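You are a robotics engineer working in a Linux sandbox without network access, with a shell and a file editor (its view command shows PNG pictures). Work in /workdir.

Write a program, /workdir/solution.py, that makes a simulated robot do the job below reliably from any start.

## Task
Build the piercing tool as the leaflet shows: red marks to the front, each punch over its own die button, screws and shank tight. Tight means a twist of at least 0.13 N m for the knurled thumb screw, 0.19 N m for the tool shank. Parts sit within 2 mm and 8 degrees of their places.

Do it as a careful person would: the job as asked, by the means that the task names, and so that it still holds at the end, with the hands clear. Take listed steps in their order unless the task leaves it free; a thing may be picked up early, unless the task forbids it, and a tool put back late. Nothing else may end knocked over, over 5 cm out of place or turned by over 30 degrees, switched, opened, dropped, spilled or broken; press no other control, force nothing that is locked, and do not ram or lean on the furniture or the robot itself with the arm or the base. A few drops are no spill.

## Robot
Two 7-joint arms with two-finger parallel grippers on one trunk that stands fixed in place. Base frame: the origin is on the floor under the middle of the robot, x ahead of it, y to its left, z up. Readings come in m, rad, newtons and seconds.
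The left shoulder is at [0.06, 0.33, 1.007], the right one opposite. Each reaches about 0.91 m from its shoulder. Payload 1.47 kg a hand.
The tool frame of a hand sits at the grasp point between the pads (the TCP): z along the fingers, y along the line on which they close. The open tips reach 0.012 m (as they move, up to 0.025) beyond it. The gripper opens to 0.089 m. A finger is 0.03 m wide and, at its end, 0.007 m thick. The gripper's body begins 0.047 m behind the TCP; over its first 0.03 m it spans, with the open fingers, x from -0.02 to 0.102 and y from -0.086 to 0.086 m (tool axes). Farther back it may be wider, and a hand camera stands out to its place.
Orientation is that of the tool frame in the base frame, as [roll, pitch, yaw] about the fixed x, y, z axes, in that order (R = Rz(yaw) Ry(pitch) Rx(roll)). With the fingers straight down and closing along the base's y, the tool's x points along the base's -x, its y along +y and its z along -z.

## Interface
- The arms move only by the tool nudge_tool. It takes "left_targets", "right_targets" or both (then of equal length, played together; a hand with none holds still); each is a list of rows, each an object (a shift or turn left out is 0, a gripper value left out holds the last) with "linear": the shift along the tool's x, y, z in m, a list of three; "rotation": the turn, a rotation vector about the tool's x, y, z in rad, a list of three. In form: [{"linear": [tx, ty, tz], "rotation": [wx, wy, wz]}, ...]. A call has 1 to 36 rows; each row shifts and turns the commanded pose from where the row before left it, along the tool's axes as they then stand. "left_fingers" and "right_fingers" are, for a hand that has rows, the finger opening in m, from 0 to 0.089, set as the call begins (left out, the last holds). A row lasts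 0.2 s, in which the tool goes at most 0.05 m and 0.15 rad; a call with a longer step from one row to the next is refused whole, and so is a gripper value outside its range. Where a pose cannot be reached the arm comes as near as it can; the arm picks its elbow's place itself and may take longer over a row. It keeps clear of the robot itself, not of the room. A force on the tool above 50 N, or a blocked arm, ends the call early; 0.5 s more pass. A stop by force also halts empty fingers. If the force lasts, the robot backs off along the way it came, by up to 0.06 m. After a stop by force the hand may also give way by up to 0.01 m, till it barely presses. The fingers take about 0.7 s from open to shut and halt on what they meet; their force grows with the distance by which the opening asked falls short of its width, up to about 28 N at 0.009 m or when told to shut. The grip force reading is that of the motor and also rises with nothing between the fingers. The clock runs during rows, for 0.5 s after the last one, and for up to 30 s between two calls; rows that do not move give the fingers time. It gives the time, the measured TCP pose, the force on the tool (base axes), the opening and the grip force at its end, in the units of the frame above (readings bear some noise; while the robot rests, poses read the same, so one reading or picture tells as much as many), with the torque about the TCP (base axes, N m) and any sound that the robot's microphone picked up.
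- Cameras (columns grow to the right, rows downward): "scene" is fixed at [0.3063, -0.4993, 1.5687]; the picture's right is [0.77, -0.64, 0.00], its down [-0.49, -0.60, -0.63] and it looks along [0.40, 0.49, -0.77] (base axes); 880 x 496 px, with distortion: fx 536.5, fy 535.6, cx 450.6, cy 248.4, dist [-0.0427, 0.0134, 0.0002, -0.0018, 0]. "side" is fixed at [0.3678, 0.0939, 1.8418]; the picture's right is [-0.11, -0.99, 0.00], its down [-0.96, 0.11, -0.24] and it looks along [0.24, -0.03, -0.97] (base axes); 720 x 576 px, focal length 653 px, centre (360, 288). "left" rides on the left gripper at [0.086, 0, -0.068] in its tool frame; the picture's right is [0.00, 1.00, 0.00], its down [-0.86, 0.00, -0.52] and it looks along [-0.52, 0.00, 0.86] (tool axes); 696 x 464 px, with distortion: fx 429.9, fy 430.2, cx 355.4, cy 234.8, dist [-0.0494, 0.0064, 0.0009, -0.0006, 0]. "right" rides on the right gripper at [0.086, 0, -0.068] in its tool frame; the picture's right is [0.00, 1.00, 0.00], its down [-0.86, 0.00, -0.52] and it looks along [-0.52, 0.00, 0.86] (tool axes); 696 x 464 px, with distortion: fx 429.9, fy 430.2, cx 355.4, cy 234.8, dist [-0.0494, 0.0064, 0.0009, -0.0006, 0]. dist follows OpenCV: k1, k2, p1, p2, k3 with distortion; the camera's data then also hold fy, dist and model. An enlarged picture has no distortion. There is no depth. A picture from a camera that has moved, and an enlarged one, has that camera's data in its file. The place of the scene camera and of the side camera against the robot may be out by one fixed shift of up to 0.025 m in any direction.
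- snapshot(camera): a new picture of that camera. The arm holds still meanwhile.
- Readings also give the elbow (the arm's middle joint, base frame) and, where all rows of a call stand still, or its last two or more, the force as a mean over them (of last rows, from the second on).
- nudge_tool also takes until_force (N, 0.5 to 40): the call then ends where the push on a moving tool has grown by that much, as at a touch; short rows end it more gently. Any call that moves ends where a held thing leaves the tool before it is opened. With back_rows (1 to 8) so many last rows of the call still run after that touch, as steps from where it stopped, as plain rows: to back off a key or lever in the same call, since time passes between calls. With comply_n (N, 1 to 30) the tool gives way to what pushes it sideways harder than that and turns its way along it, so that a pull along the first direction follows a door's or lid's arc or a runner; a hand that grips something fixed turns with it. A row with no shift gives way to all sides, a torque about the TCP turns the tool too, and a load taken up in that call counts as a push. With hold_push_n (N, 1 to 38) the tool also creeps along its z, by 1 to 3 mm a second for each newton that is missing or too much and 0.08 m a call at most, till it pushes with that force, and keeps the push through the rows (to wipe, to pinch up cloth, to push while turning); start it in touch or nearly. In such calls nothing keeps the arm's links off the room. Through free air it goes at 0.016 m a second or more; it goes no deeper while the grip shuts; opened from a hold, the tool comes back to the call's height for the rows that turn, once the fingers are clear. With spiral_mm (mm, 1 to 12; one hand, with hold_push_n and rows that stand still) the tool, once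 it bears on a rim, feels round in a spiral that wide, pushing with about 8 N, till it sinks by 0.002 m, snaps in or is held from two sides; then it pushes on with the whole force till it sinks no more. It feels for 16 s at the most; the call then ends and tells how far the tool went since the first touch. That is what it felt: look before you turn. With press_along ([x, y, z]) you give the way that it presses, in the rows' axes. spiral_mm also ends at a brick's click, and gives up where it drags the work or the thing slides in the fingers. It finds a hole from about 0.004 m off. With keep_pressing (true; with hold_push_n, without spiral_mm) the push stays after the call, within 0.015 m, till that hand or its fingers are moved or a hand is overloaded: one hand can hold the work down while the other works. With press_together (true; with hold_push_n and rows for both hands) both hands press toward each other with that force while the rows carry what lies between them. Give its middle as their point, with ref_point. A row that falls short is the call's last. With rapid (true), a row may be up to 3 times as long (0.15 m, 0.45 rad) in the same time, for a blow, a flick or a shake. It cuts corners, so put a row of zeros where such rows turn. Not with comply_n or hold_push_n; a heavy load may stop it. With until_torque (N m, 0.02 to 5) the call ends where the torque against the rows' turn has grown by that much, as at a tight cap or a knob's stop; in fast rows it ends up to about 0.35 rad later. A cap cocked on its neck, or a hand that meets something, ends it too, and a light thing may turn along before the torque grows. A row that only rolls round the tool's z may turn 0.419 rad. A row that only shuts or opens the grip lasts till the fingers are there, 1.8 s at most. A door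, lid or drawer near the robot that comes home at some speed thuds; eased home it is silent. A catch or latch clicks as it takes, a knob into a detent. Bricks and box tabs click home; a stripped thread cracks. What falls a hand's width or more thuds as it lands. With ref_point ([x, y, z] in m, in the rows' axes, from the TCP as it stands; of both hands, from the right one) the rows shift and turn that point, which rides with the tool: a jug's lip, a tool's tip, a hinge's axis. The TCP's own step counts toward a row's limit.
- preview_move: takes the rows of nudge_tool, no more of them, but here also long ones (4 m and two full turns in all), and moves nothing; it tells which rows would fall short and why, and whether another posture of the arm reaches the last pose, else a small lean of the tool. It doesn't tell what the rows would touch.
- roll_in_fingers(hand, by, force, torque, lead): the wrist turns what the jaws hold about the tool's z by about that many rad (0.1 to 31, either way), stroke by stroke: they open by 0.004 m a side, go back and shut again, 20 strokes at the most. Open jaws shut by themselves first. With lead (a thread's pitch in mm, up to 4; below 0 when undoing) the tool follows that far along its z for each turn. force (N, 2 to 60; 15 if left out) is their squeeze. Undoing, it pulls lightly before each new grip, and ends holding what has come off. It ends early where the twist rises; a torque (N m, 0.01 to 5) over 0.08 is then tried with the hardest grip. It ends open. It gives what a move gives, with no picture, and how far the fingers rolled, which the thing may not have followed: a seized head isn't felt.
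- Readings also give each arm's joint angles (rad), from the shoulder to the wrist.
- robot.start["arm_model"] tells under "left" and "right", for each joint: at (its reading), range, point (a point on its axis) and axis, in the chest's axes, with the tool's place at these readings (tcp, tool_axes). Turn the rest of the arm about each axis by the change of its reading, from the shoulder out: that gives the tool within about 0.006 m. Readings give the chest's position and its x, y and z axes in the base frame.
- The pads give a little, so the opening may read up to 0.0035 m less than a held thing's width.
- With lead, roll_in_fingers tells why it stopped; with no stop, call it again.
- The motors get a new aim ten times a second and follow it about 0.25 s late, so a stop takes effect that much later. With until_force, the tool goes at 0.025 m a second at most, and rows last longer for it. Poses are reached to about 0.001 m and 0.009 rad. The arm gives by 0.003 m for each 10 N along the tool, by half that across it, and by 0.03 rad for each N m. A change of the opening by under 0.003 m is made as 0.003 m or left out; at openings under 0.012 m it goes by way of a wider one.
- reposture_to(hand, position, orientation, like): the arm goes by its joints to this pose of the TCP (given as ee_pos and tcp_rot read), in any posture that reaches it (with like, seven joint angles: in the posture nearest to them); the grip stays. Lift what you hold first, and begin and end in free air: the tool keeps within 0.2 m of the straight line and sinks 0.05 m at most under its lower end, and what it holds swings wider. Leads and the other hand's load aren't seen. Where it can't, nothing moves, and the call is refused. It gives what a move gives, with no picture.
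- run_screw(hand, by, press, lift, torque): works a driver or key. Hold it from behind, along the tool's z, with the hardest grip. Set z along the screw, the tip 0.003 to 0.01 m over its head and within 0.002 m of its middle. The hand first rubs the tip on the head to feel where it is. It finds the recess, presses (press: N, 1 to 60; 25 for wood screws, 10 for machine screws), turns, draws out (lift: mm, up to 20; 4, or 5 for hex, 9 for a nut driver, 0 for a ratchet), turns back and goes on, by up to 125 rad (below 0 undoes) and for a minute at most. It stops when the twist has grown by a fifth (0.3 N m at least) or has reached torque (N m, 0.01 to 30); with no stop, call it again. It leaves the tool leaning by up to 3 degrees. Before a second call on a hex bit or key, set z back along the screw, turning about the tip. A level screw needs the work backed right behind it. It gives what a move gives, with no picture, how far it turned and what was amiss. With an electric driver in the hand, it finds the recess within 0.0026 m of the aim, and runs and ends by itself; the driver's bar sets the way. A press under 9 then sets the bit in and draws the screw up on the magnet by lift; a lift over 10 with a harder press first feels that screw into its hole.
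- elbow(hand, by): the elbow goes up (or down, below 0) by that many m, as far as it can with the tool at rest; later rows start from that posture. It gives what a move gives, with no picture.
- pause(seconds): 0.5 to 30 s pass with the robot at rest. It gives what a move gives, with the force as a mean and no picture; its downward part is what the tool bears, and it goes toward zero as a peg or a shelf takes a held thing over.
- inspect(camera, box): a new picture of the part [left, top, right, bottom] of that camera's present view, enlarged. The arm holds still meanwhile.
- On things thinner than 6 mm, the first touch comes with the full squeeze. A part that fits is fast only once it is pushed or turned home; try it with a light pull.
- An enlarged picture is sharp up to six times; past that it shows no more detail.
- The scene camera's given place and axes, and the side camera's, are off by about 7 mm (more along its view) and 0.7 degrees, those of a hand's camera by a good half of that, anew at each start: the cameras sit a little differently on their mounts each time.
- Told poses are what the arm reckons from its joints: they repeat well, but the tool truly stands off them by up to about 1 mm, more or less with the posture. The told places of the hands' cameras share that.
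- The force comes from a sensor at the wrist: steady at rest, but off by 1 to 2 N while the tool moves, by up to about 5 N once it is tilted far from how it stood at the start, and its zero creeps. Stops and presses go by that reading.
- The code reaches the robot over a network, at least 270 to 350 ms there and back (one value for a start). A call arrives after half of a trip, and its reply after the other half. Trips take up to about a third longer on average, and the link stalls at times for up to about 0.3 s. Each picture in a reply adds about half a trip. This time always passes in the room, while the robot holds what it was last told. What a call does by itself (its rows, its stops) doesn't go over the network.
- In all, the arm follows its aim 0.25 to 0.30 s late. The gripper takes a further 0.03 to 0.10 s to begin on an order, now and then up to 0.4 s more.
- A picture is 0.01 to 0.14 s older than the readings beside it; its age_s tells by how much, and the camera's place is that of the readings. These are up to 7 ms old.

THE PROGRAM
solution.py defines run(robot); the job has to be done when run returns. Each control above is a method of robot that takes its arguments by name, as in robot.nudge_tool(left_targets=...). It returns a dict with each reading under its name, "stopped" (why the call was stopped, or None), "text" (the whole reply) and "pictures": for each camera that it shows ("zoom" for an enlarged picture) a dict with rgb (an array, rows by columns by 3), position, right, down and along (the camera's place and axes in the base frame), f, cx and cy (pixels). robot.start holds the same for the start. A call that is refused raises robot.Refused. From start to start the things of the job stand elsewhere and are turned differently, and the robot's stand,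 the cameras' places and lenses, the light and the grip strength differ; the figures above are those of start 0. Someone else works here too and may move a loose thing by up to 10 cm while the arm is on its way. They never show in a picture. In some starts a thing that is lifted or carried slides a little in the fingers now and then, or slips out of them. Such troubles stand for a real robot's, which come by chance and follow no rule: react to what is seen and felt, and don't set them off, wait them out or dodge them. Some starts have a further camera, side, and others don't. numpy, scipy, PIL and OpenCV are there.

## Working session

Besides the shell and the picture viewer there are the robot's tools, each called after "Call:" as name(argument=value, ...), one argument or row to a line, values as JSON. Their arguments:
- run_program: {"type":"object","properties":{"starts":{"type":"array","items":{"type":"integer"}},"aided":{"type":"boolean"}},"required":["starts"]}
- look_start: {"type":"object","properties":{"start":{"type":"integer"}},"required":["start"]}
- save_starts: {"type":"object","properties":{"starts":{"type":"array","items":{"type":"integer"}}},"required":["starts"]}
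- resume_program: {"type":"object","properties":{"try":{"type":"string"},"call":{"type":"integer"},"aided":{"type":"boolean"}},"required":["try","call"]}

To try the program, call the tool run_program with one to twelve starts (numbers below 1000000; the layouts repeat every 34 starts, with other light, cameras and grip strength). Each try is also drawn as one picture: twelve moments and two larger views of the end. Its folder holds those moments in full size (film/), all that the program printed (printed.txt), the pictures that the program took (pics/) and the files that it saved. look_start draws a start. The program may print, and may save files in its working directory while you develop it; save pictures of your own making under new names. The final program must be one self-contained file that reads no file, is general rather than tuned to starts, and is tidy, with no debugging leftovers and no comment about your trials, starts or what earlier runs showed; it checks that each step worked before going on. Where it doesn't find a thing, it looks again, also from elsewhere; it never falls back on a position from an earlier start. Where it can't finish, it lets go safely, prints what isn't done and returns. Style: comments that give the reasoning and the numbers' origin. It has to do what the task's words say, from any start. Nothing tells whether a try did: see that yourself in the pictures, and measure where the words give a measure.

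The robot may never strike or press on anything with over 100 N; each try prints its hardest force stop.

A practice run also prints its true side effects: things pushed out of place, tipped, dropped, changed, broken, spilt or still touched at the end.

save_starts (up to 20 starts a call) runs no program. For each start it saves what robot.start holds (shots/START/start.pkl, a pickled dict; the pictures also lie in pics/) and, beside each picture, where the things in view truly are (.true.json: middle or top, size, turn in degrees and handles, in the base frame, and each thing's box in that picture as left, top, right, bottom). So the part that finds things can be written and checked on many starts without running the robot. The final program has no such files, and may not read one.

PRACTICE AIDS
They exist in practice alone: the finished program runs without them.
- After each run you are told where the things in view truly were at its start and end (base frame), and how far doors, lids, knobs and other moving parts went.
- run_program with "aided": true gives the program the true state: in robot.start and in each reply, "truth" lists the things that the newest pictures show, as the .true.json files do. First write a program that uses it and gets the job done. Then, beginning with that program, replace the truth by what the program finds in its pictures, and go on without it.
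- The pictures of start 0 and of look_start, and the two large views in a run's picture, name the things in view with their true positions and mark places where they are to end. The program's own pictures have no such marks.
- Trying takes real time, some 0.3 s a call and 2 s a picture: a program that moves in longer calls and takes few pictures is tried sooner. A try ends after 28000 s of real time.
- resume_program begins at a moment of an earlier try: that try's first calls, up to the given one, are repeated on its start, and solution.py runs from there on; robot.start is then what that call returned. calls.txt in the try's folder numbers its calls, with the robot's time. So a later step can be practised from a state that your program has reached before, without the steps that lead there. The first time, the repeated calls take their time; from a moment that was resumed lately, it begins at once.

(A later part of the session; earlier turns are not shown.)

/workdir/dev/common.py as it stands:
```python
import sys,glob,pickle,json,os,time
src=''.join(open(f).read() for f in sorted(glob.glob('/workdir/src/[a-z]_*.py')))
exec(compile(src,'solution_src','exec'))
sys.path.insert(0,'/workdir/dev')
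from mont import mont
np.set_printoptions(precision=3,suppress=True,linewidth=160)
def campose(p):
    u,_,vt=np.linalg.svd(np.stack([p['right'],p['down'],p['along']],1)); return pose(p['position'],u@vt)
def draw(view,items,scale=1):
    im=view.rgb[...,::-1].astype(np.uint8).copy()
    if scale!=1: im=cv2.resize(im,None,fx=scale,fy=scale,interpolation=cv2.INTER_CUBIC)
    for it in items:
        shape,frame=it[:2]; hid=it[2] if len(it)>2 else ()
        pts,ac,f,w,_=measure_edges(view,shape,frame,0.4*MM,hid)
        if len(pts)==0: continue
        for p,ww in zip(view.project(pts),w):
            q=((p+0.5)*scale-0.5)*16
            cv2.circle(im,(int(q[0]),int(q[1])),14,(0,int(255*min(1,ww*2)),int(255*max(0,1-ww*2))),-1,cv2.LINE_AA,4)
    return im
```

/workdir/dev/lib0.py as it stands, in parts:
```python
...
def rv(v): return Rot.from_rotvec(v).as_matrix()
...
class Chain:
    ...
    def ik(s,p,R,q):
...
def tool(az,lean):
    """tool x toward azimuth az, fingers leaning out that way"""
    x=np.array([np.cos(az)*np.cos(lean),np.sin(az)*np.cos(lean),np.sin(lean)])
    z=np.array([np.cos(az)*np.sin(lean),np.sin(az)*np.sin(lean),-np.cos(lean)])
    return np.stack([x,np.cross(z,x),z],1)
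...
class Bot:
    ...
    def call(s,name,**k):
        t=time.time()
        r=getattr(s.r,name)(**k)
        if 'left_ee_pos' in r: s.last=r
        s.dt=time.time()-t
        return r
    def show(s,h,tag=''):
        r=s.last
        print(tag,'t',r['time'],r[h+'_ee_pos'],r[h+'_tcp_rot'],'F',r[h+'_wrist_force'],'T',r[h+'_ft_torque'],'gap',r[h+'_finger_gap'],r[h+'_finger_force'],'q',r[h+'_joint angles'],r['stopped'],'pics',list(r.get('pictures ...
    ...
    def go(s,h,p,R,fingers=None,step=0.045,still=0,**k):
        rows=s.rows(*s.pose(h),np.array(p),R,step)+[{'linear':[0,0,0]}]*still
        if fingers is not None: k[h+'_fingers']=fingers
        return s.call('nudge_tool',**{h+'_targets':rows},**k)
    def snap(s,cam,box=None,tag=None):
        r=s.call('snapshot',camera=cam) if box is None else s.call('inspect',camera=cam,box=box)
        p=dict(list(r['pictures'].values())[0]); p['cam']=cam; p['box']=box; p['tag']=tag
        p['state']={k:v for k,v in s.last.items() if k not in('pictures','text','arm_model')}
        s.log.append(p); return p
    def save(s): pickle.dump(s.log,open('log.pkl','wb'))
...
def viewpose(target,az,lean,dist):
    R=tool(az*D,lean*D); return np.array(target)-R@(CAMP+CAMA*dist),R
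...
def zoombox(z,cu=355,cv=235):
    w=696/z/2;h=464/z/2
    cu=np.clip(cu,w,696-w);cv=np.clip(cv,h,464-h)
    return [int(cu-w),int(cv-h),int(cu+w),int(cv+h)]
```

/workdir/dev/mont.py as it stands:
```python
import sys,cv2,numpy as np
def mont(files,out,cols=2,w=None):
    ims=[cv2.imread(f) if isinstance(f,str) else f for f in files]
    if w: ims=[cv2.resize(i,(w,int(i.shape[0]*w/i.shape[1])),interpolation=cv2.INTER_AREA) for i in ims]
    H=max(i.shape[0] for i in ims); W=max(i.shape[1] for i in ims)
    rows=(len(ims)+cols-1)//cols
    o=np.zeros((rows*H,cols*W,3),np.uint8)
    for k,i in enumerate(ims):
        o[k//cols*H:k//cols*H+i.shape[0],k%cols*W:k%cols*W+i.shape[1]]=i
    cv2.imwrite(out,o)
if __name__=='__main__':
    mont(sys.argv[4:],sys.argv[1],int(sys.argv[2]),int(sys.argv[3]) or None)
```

View /workdir/v/a.png

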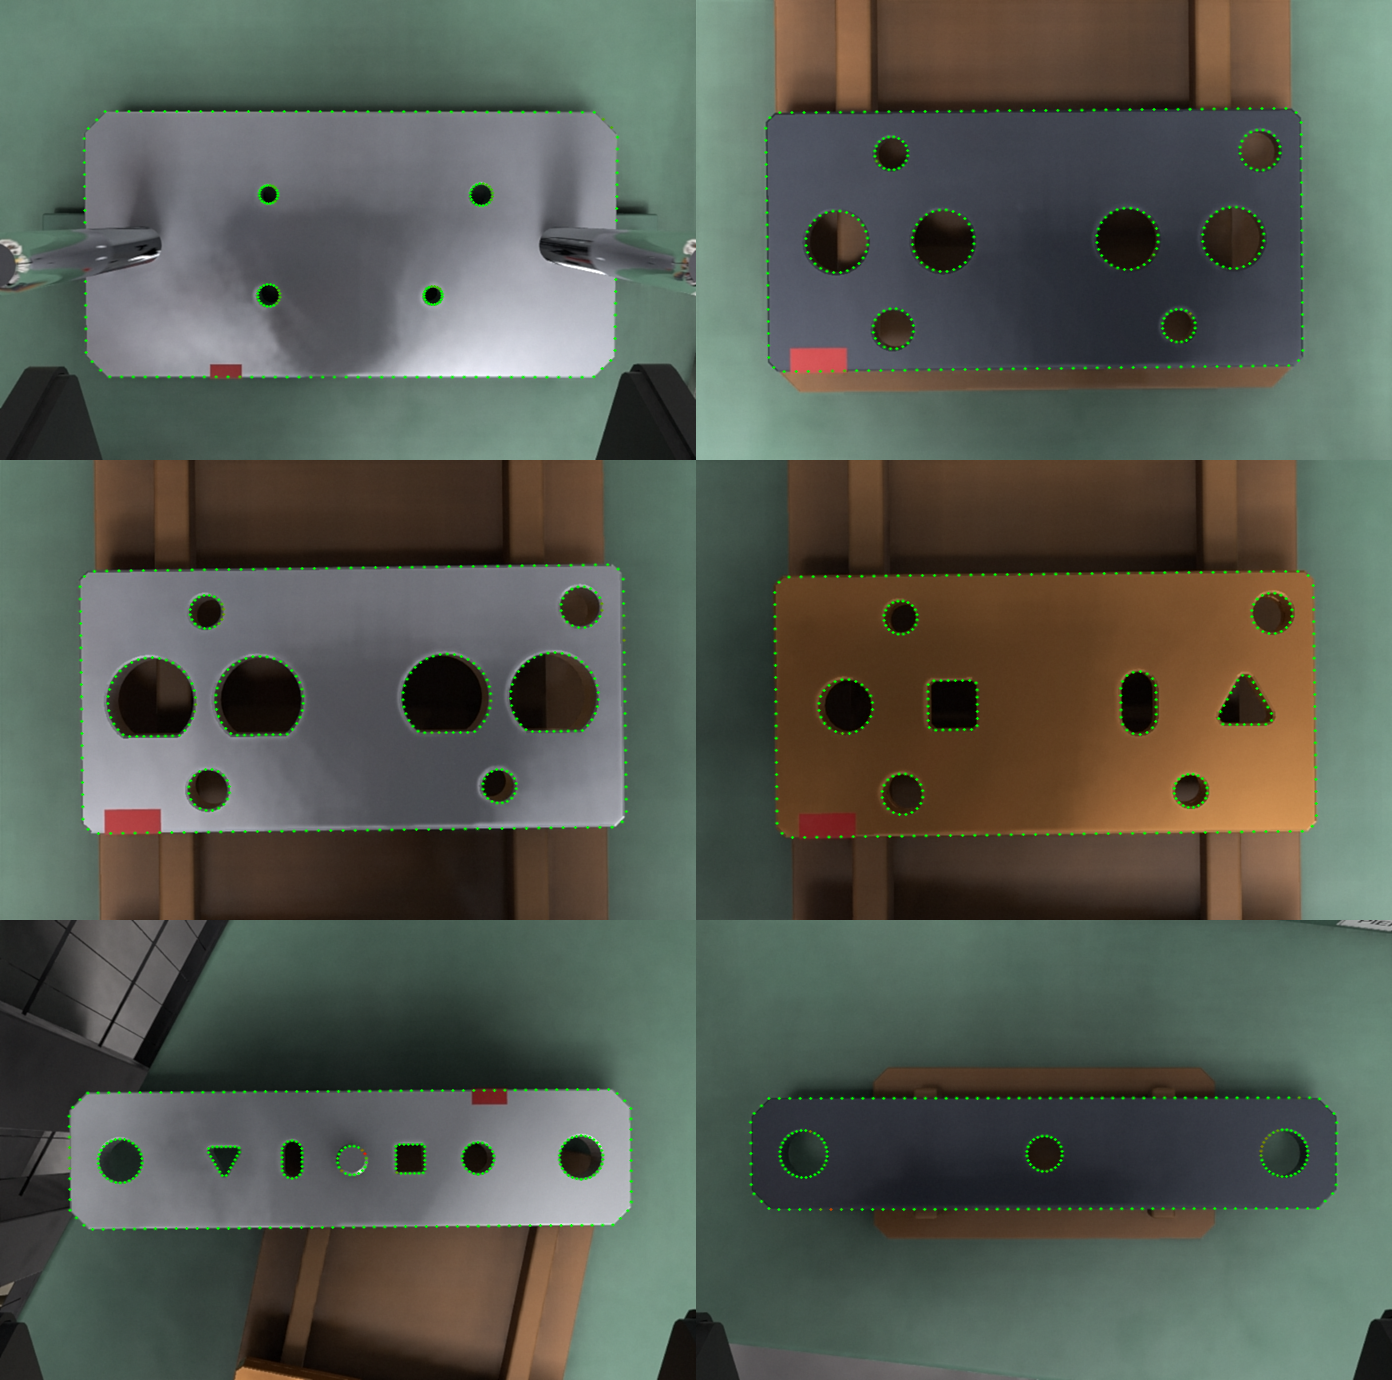

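```bash
cd /workdir/dev; cat > e3.py <<'EOF'
def run(robot):
    b=Bot(robot)
    T={t['name']:t for t in robot.start['truth']}
    def start(h,p1,R1,q=[0.4,0.6,0,1.8,0,0.7,0]):
        ch=Chain(robot.start['arm_model'][h],np.array(robot.start['chest position']))
        q=ch.ik(p1,R1,q); print('ik',q)
        r=b.call('reposture_to',hand=h,position=list(p1),orientation=list(Rot.from_matrix(R1).as_euler('xyz')),like=list(q)); b.show(h)
    h='left'
    start(h,*viewpose([0.7,0.03,0.76],-25,30,0.3))
    for t,az,lean,dist in [([.71,.09,.76],0,30,0.33),([.71,-.04,.76],0,30,0.33),([.76,.03,.76],-25,55,0.33),([.71,.03,.8],-50,80,0.3),([.71,.03,.8],-10,90,0.3),([.66,.03,.76],-25,5,0.3)]:
        b.go(h,*viewpose(t,az,lean,dist)); b.snap(h,None,'base')
    for t,az,lean,dist in [([.95,.0,.85],-20,75,0.45),([.95,.1,.8],-10,50,0.48),([.72,.3,.75],0,31,0.45),([.72,.3,.75],0,60,0.4),([.72,.6,.85],50,80,0.45),([.58,.1,.75],-20,31,0.3),([.58,.1,.75],-50,70,0.3)]:
        b.go(h,*viewpose(t,az,lean,dist)); b.snap(h,None,'wide')
    # the left gripper, seen by the right camera
    pl=np.array([0.52,0.12,0.98])
    b.go(h,pl,tool(0,0))
    start('right',*viewpose(pl+[0,0,0.05],90,115,0.36),q=[-0.5,0.3,0,1.0,1,1,0])
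    for az,g in [(0,0.089),(0,0.02),(-90,0.02),(-90,0.056),(-90,0.089)]:
        b.go(h,pl,tool(az*D,0),fingers=g,still=4); b.show(h); p=b.snap('right',zoombox(1.4),'grip'); 
        if az==-90: b.snap('left',None,'own')
    b.save()
EOF
cat lib0.py e3.py > ../solution.py
```

```text
(no output)
```

Call:
run_program(
  starts=[0],
)

```text
start 0: the program crashed; ended at 0 s after 0 calls; force stops 0; side effects: none; picture: runs/005_start0/film.png
truly, at the start (base frame, m): packing plate middle [0.603, 0.369, 0.761], turned -93.0 degrees; die plate middle [0.828, 0.133, 0.746], turned -85.0 degrees; stripper plate middle [0.745, 0.269, 0.755], turned 31.0 degrees; punch holder middle [0.749, 0.463, 0.767], turned 134.0 degrees; backing plate middle [0.555, 0.122, 0.762], turned -84.0 degrees; round die button middle [0.597, -0.129, 0.77], turned -102.0 degrees; round punch middle [0.655, -0.142, 0.772], turned -102.0 degrees; square die button middle [0.587, -0.178, 0.77], turned -102.0 degrees; square punch middle [0.645, -0.191, 0.772], turned -102.0 degrees; oblong die button middle [0.576, -0.227, 0.77], turned -102.0 degrees; oblong punch middle [0.634, -0.24, 0.772], turned -102.0 degrees; triangular die button middle [0.566, -0.276, 0.77], turned -102.0 degrees; triangular punch middle [0.624, -0.288, 0.772], turned -102.0 degrees; dowel pin middle [0.709, -0.153, 0.769], turned -102.0 degrees; die spring middle [0.767, -0.166, 0.792], turned -102.0 degrees; dowel pin middle [0.698, -0.202, 0.769], turned -102.0 degrees
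truly, at the end (base frame, m): packing plate middle [0.603, 0.369, 0.761], turned -93.0 degrees; die plate middle [0.828, 0.133, 0.746], turned -85.0 degrees; stripper plate middle [0.745, 0.269, 0.755], turned 31.0 degrees; punch holder middle [0.749, 0.463, 0.767], turned 134.0 degrees; backing plate middle [0.555, 0.122, 0.762], turned -84.0 degrees; round die button middle [0.597, -0.129, 0.77], turned -102.0 degrees; round punch middle [0.655, -0.142, 0.772], turned -102.0 degrees; square die button middle [0.587, -0.178, 0.77], turned -102.0 degrees; square punch middle [0.645, -0.191, 0.772], turned -102.0 degrees; oblong die button middle [0.576, -0.227, 0.77], turned -102.0 degrees; oblong punch middle [0.634, -0.24, 0.772], turned -102.0 degrees; triangular die button middle [0.566, -0.276, 0.77], turned -102.0 degrees; triangular punch middle [0.624, -0.288, 0.772], turned -102.0 degrees; dowel pin middle [0.709, -0.153, 0.769], turned -102.0 degrees; die spring middle [0.767, -0.166, 0.792], turned -102.0 degrees; dowel pin middle [0.698, -0.202, 0.769], turned -102.0 degrees
Traceback (most recent call last):
  File "solution.py", line 79, in run
    T={t['name']:t for t in robot.start['truth']}
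                            ~~~~~~~~~~~^^^^^^^^^
KeyError: 'truth'
```

```bash
cd /workdir; d=$(ls -d runs/* | tail -1); echo $d; cd dev; cat > m2.py <<EOF
from common import *
log=pickle.load(open('/workdir/$d/log.pkl','rb'))
mont([p['rgb'][...,::-1] for p in log if p['tag'] in('wide',)]+[p['rgb'][...,::-1] for p in log if p['tag']=='base'][3:5],'/workdir/v/a.png',3,520)
mont([p['rgb'][...,::-1] for p in log if p['tag'] in('grip','own')],'/workdir/v/b.png',3,520)
EOF
python3 m2.py
```

```text
runs/005_start0Traceback (most recent call last):
  File "/workdir/dev/m2.py", line 2, in <module>
    log=pickle.load(open('/workdir/runs/005_start0/log.pkl','rb'))
                    ~~~~^^^^^^^^^^^^^^^^^^^^^^^^^^^^^^^^^^^^^^^^^
FileNotFoundError: [Errno 2] No such file or directory: '/workdir/runs/005_start0/log.pkl'
```

View /workdir/v/a.png

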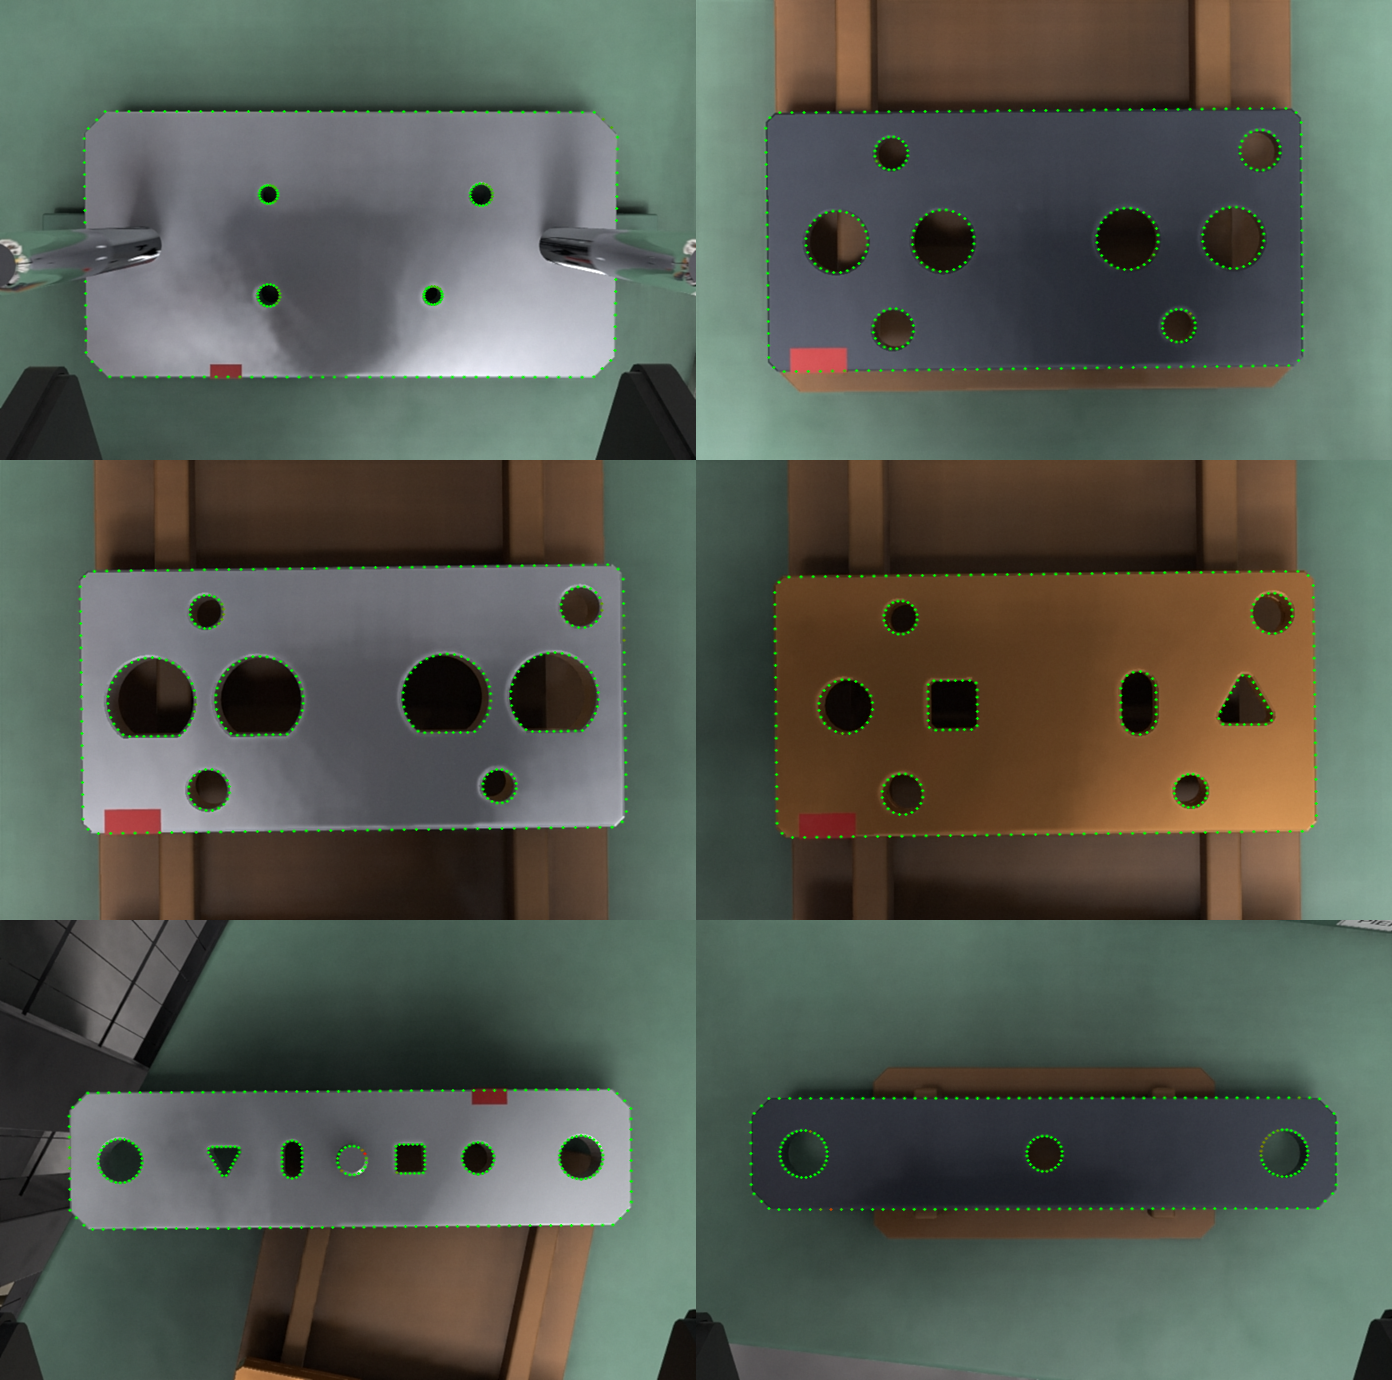

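View /workdir/v/b.png

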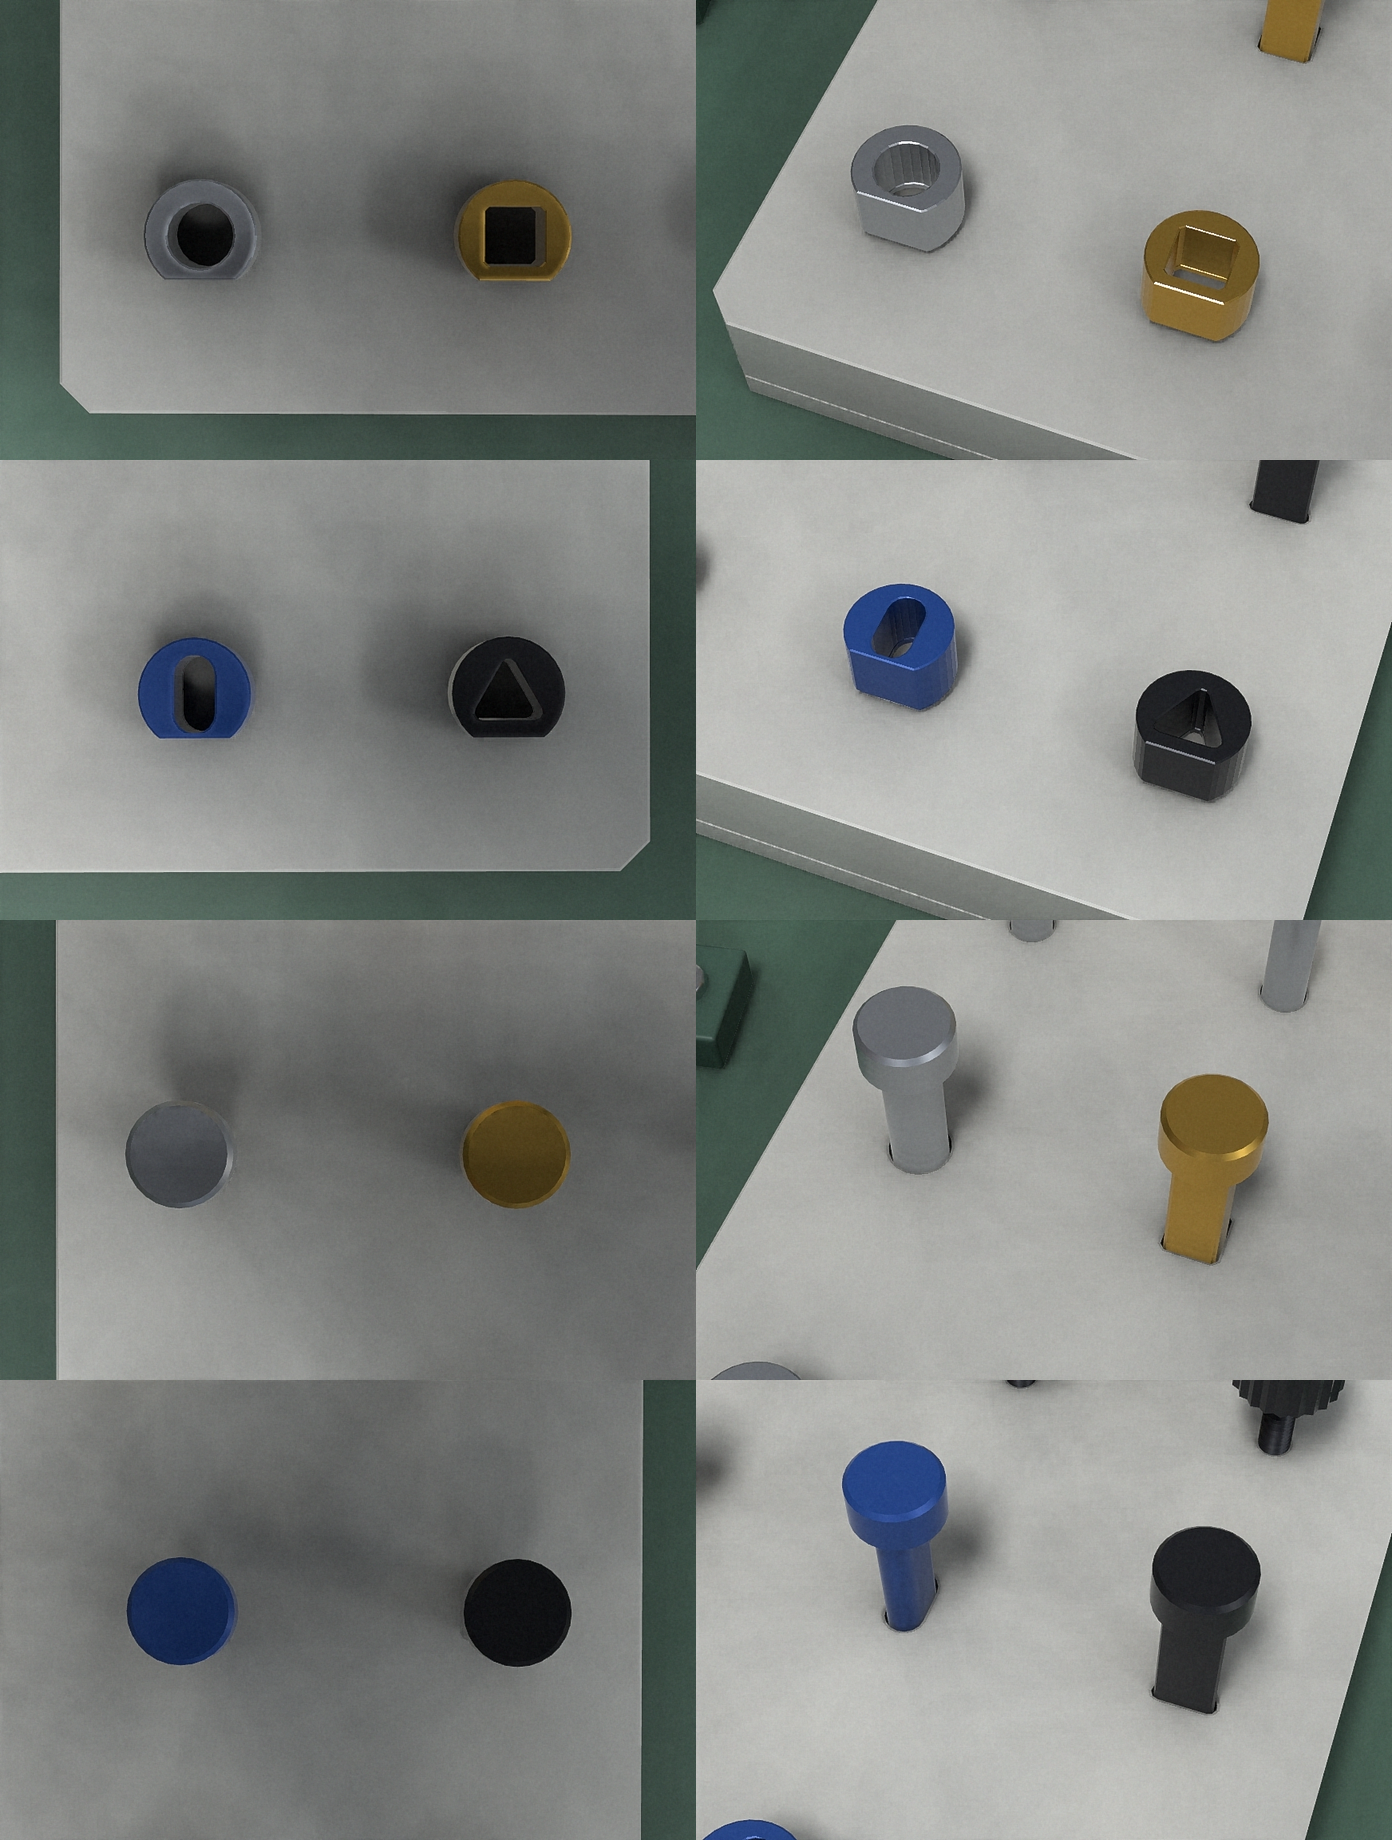

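Call:
run_program(
  starts=[0],
  aided=true,
)

```text
start 0: the program crashed; ended at 45 s after 29 calls; force stops 0; side effects: none; picture: runs/006_start0/film.png
truly, at the start (base frame, m): packing plate middle [0.603, 0.369, 0.761], turned -93.0 degrees; die plate middle [0.828, 0.133, 0.746], turned -85.0 degrees; stripper plate middle [0.745, 0.269, 0.755], turned 31.0 degrees; punch holder middle [0.749, 0.463, 0.767], turned 134.0 degrees; backing plate middle [0.555, 0.122, 0.762], turned -84.0 degrees; round die button middle [0.597, -0.129, 0.77], turned -102.0 degrees; round punch middle [0.655, -0.142, 0.772], turned -102.0 degrees; square die button middle [0.587, -0.178, 0.77], turned -102.0 degrees; square punch middle [0.645, -0.191, 0.772], turned -102.0 degrees; oblong die button middle [0.576, -0.227, 0.77], turned -102.0 degrees; oblong punch middle [0.634, -0.24, 0.772], turned -102.0 degrees; triangular die button middle [0.566, -0.276, 0.77], turned -102.0 degrees; triangular punch middle [0.624, -0.288, 0.772], turned -102.0 degrees; dowel pin middle [0.709, -0.153, 0.769], turned -102.0 degrees; die spring middle [0.767, -0.166, 0.792], turned -102.0 degrees; dowel pin middle [0.698, -0.202, 0.769], turned -102.0 degrees
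truly, at the end (base frame, m): packing plate middle [0.603, 0.369, 0.761], turned -93.0 degrees; die plate middle [0.828, 0.133, 0.746], turned -85.0 degrees; stripper plate middle [0.745, 0.269, 0.755], turned 31.0 degrees; punch holder middle [0.749, 0.463, 0.767], turned 134.0 degrees; backing plate middle [0.555, 0.122, 0.762], turned -84.0 degrees; round die button middle [0.597, -0.129, 0.77], turned -102.0 degrees; round punch middle [0.655, -0.142, 0.772], turned -102.0 degrees; square die button middle [0.587, -0.178, 0.77], turned -102.0 degrees; square punch middle [0.645, -0.191, 0.772], turned -102.0 degrees; oblong die button middle [0.576, -0.227, 0.77], turned -102.0 degrees; oblong punch middle [0.634, -0.24, 0.772], turned -102.0 degrees; triangular die button middle [0.566, -0.276, 0.77], turned -102.0 degrees; triangular punch middle [0.624, -0.288, 0.772], turned -102.0 degrees; dowel pin middle [0.709, -0.153, 0.769], turned -102.0 degrees; die spring middle [0.767, -0.166, 0.792], turned -102.0 degrees; dowel pin middle [0.698, -0.202, 0.769], turned -102.0 degrees
ik [ 0.42739832  0.37478195  0.01220588  1.78771487 -0.0116254   0.45547056
  0.01020285]
 t 3.7 [0.6694, 0.0443, 0.9574] [3.141, -0.524, -0.44] F [0.8, 0.4, -0.5] T [-0.07, 0.07, -0.05] gap 0.0889 0.1 q [0.429, 0.375, 0.01, 1.789, -0.007, 0.454, 0.003] None pics [] real 1.64
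ik [-0.26752758  0.52036952  0.13605916  2.11875893  1.63287588  1.96186204
 -2.58496896]
Traceback (most recent call last):
  File "solution.py", line 93, in run
    start('right',*viewpose(pl+[0,0,0.05],90,115,0.36),q=[-0.5,0.3,0,1.0,1,1,0])
    ~~~~~^^^^^^^^^^^^^^^^^^^^^^^^^^^^^^^^^^^^^^^^^^^^^^^^^^^^^^^^^^^^^^^^^^^^^^^
  File "solution.py", line 83, in start
    r=b.call('reposture_to',hand=h,position=list(p1),orientation=list(Rot.from_matrix(R1).as_euler('xyz')),like=list(q)); b.show(h)
  File "solution.py", line 41, in call
    r=getattr(s.r,name)(**k)
Refused: it found no way there; nothing moved
```

```bash
cd /workdir; rm v/a.png v/b.png; d=$(ls -d runs/* | tail -1); echo $d; cd dev; sed -i "s#runs/005_start0#$d#" m2.py; python3 m2.py
```

```text
runs/006_start0Traceback (most recent call last):
  File "/workdir/dev/m2.py", line 2, in <module>
    log=pickle.load(open('/workdir/runs/006_start0/log.pkl','rb'))
                    ~~~~^^^^^^^^^^^^^^^^^^^^^^^^^^^^^^^^^^^^^^^^^
FileNotFoundError: [Errno 2] No such file or directory: '/workdir/runs/006_start0/log.pkl'
```

```bash
cd /workdir/dev; cat > e3.py <<'EOF'
def run(robot):
    b=Bot(robot)
    h='left'
    pl=np.array([0.68,0.0,0.93])
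    R0=tool(-45*D,90*D)
    b.go(h,pl,tool(-45*D,45*D)); b.go(h,pl,R0); b.show(h)
    p,R=viewpose(pl-R0[:,2]*0.06,45,31,0.40)
    b.go('right',[0.45,-0.3,1.2],tool(-90*D,0)); b.go('right',[0.5,-0.25,1.22],tool(0*D,20*D)); b.go('right',p,R); b.show('right')
    for roll,g in [(0,0.089),(0,0.056),(0,0.02),(60,0.02),(90,0.02),(90,0.089)]:
        b.go(h,pl,R0@rv([0,0,roll*D]),fingers=g,still=4); b.show(h); p=b.snap('right',zoombox(1.3),'grip'); 
        if roll==0: b.snap('left',None,'own')
    b.save()
EOF
cat lib0.py e3.py > ../solution.py
cat >> common.py <<'EOF'
def loadpics(run):
    out=[]
    for f in sorted(glob.glob(run+'/pics/*.png')):
        p=json.load(open(f[:-4]+'.json')); p['rgb']=cv2.imread(f)[...,::-1].copy(); p['file']=os.path.basename(f); out.append(p)
    return out
EOF
cat > m2.py <<EOF
from common import *
log=loadpics('/workdir/runs/006_start0')[4:]
mont([p['rgb'][...,::-1] for p in log[6:]+log[3:5]],'/workdir/v/a.png',3,480)
EOF
python3 m2.py
```

```text
(no output)
```

Call:
resume_program(
  try="runs/006_start0",
  call=28,
  aided=true,
)

```text
start 0: the program ran to its end; ended at 70 s after 20 calls; force stops 0; side effects: none; picture: runs/007_start0/film.png
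truly, at the start (base frame, m): packing plate middle [0.603, 0.369, 0.761], turned -93.0 degrees; die plate middle [0.828, 0.133, 0.746], turned -85.0 degrees; stripper plate middle [0.745, 0.269, 0.755], turned 31.0 degrees; punch holder middle [0.749, 0.463, 0.767], turned 134.0 degrees; backing plate middle [0.555, 0.122, 0.762], turned -84.0 degrees; round die button middle [0.597, -0.129, 0.77], turned -102.0 degrees; round punch middle [0.655, -0.142, 0.772], turned -102.0 degrees; square die button middle [0.587, -0.178, 0.77], turned -102.0 degrees; square punch middle [0.645, -0.191, 0.772], turned -102.0 degrees; oblong die button middle [0.576, -0.227, 0.77], turned -102.0 degrees; oblong punch middle [0.634, -0.24, 0.772], turned -102.0 degrees; triangular die button middle [0.566, -0.276, 0.77], turned -102.0 degrees; triangular punch middle [0.624, -0.288, 0.772], turned -102.0 degrees; dowel pin middle [0.709, -0.153, 0.769], turned -102.0 degrees; die spring middle [0.767, -0.166, 0.792], turned -102.0 degrees; dowel pin middle [0.698, -0.202, 0.769], turned -102.0 degrees
truly, at the end (base frame, m): packing plate middle [0.603, 0.369, 0.761], turned -93.0 degrees; die plate middle [0.828, 0.133, 0.746], turned -85.0 degrees; stripper plate middle [0.745, 0.269, 0.755], turned 31.0 degrees; punch holder middle [0.749, 0.463, 0.767], turned 134.0 degrees; backing plate middle [0.555, 0.122, 0.762], turned -84.0 degrees; round die button middle [0.597, -0.129, 0.77], turned -102.0 degrees; round punch middle [0.655, -0.142, 0.772], turned -102.0 degrees; square die button middle [0.587, -0.178, 0.77], turned -102.0 degrees; square punch middle [0.645, -0.191, 0.772], turned -102.0 degrees; oblong die button middle [0.576, -0.227, 0.77], turned -102.0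 degrees; oblong punch middle [0.634, -0.24, 0.772], turned -102.0 degrees; triangular die button middle [0.566, -0.276, 0.77], turned -102.0 degrees; triangular punch middle [0.624, -0.288, 0.772], turned -102.0 degrees; dowel pin middle [0.709, -0.153, 0.769], turned -102.0 degrees; die spring middle [0.767, -0.166, 0.792], turned -102.0 degrees; dowel pin middle [0.698, -0.202, 0.769], turned -102.0 degrees
 t 49.1 [0.68, -0.0, 0.9297] [-2.045, -1.567, -1.882] F [1.7, 1.6, -0.5] T [-0.04, -0.05, -0.34] gap 0.0889 0.0 q [-2.239, -0.621, 2.569, 1.986, 2.751, 1.108, -2.621] None pics [] real 1.08
 t 54.1 [0.4313, -0.2715, 1.1879] [-3.14, 0.002, -1.89] F [0.0, 0.3, -0.2] T [-0.06, 0.0, 0.01] gap 0.0889 0.0 q [2.642, -1.37, -0.412, 1.496, -1.251, 2.714, -3.06] None pics [] real 0.56
 t 56.0 [0.68, -0.0004, 0.9297] [-2.206, -1.567, -1.725] F [2.0, 1.2, -0.6] T [-0.05, -0.06, -0.32] gap 0.0889 0.1 q [-2.239, -0.623, 2.567, 1.984, 2.749, 1.108, -2.62] None pics [] real 0.9
 t 58.6 [0.6805, 0.0003, 0.9297] [0.527, -1.564, 1.836] F [1.6, 1.4, -0.5] T [-0.04, -0.05, -0.3] gap 0.0561 0.1 q [-2.239, -0.625, 2.571, 1.988, 2.765, 1.117, -2.621] None pics [] real 1.07
 t 61.3 [0.6796, 0.0, 0.9309] [1.99, -1.566, 0.365] F [1.5, 1.2, -0.7] T [-0.05, -0.07, -0.26] gap 0.02 0.0 q [-2.238, -0.62, 2.566, 1.988, 2.747, 1.108, -2.611] None pics [] real 1.06
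 t 65.5 [0.6807, 0.0008, 0.932] [-1.586, -0.525, -2.356] F [1.8, 1.4, -0.7] T [-0.06, -0.07, -0.32] gap 0.02 0.1 q [-1.677, -1.211, 1.885, 2.021, 3.054, 1.271, -3.058] None pics [] real 1.87
 t 67.0 [0.6807, 0.0008, 0.932] [-1.586, -0.525, -2.356] F [1.7, 1.4, -0.7] T [-0.05, -0.06, -0.32] gap 0.02 0.0 q [-1.677, -1.211, 1.885, 2.021, 3.054, 1.271, -3.058] None pics [] real 0.65
 t 69.0 [0.6808, 0.0008, 0.9334] [-1.602, -0.464, -2.353] F [1.6, 1.5, -0.7] T [-0.07, -0.06, -0.31] gap 0.0889 0.0 q [-1.656, -1.265, 1.847, 2.021, 3.061, 1.271, -3.06] None pics [] real 0.88
```

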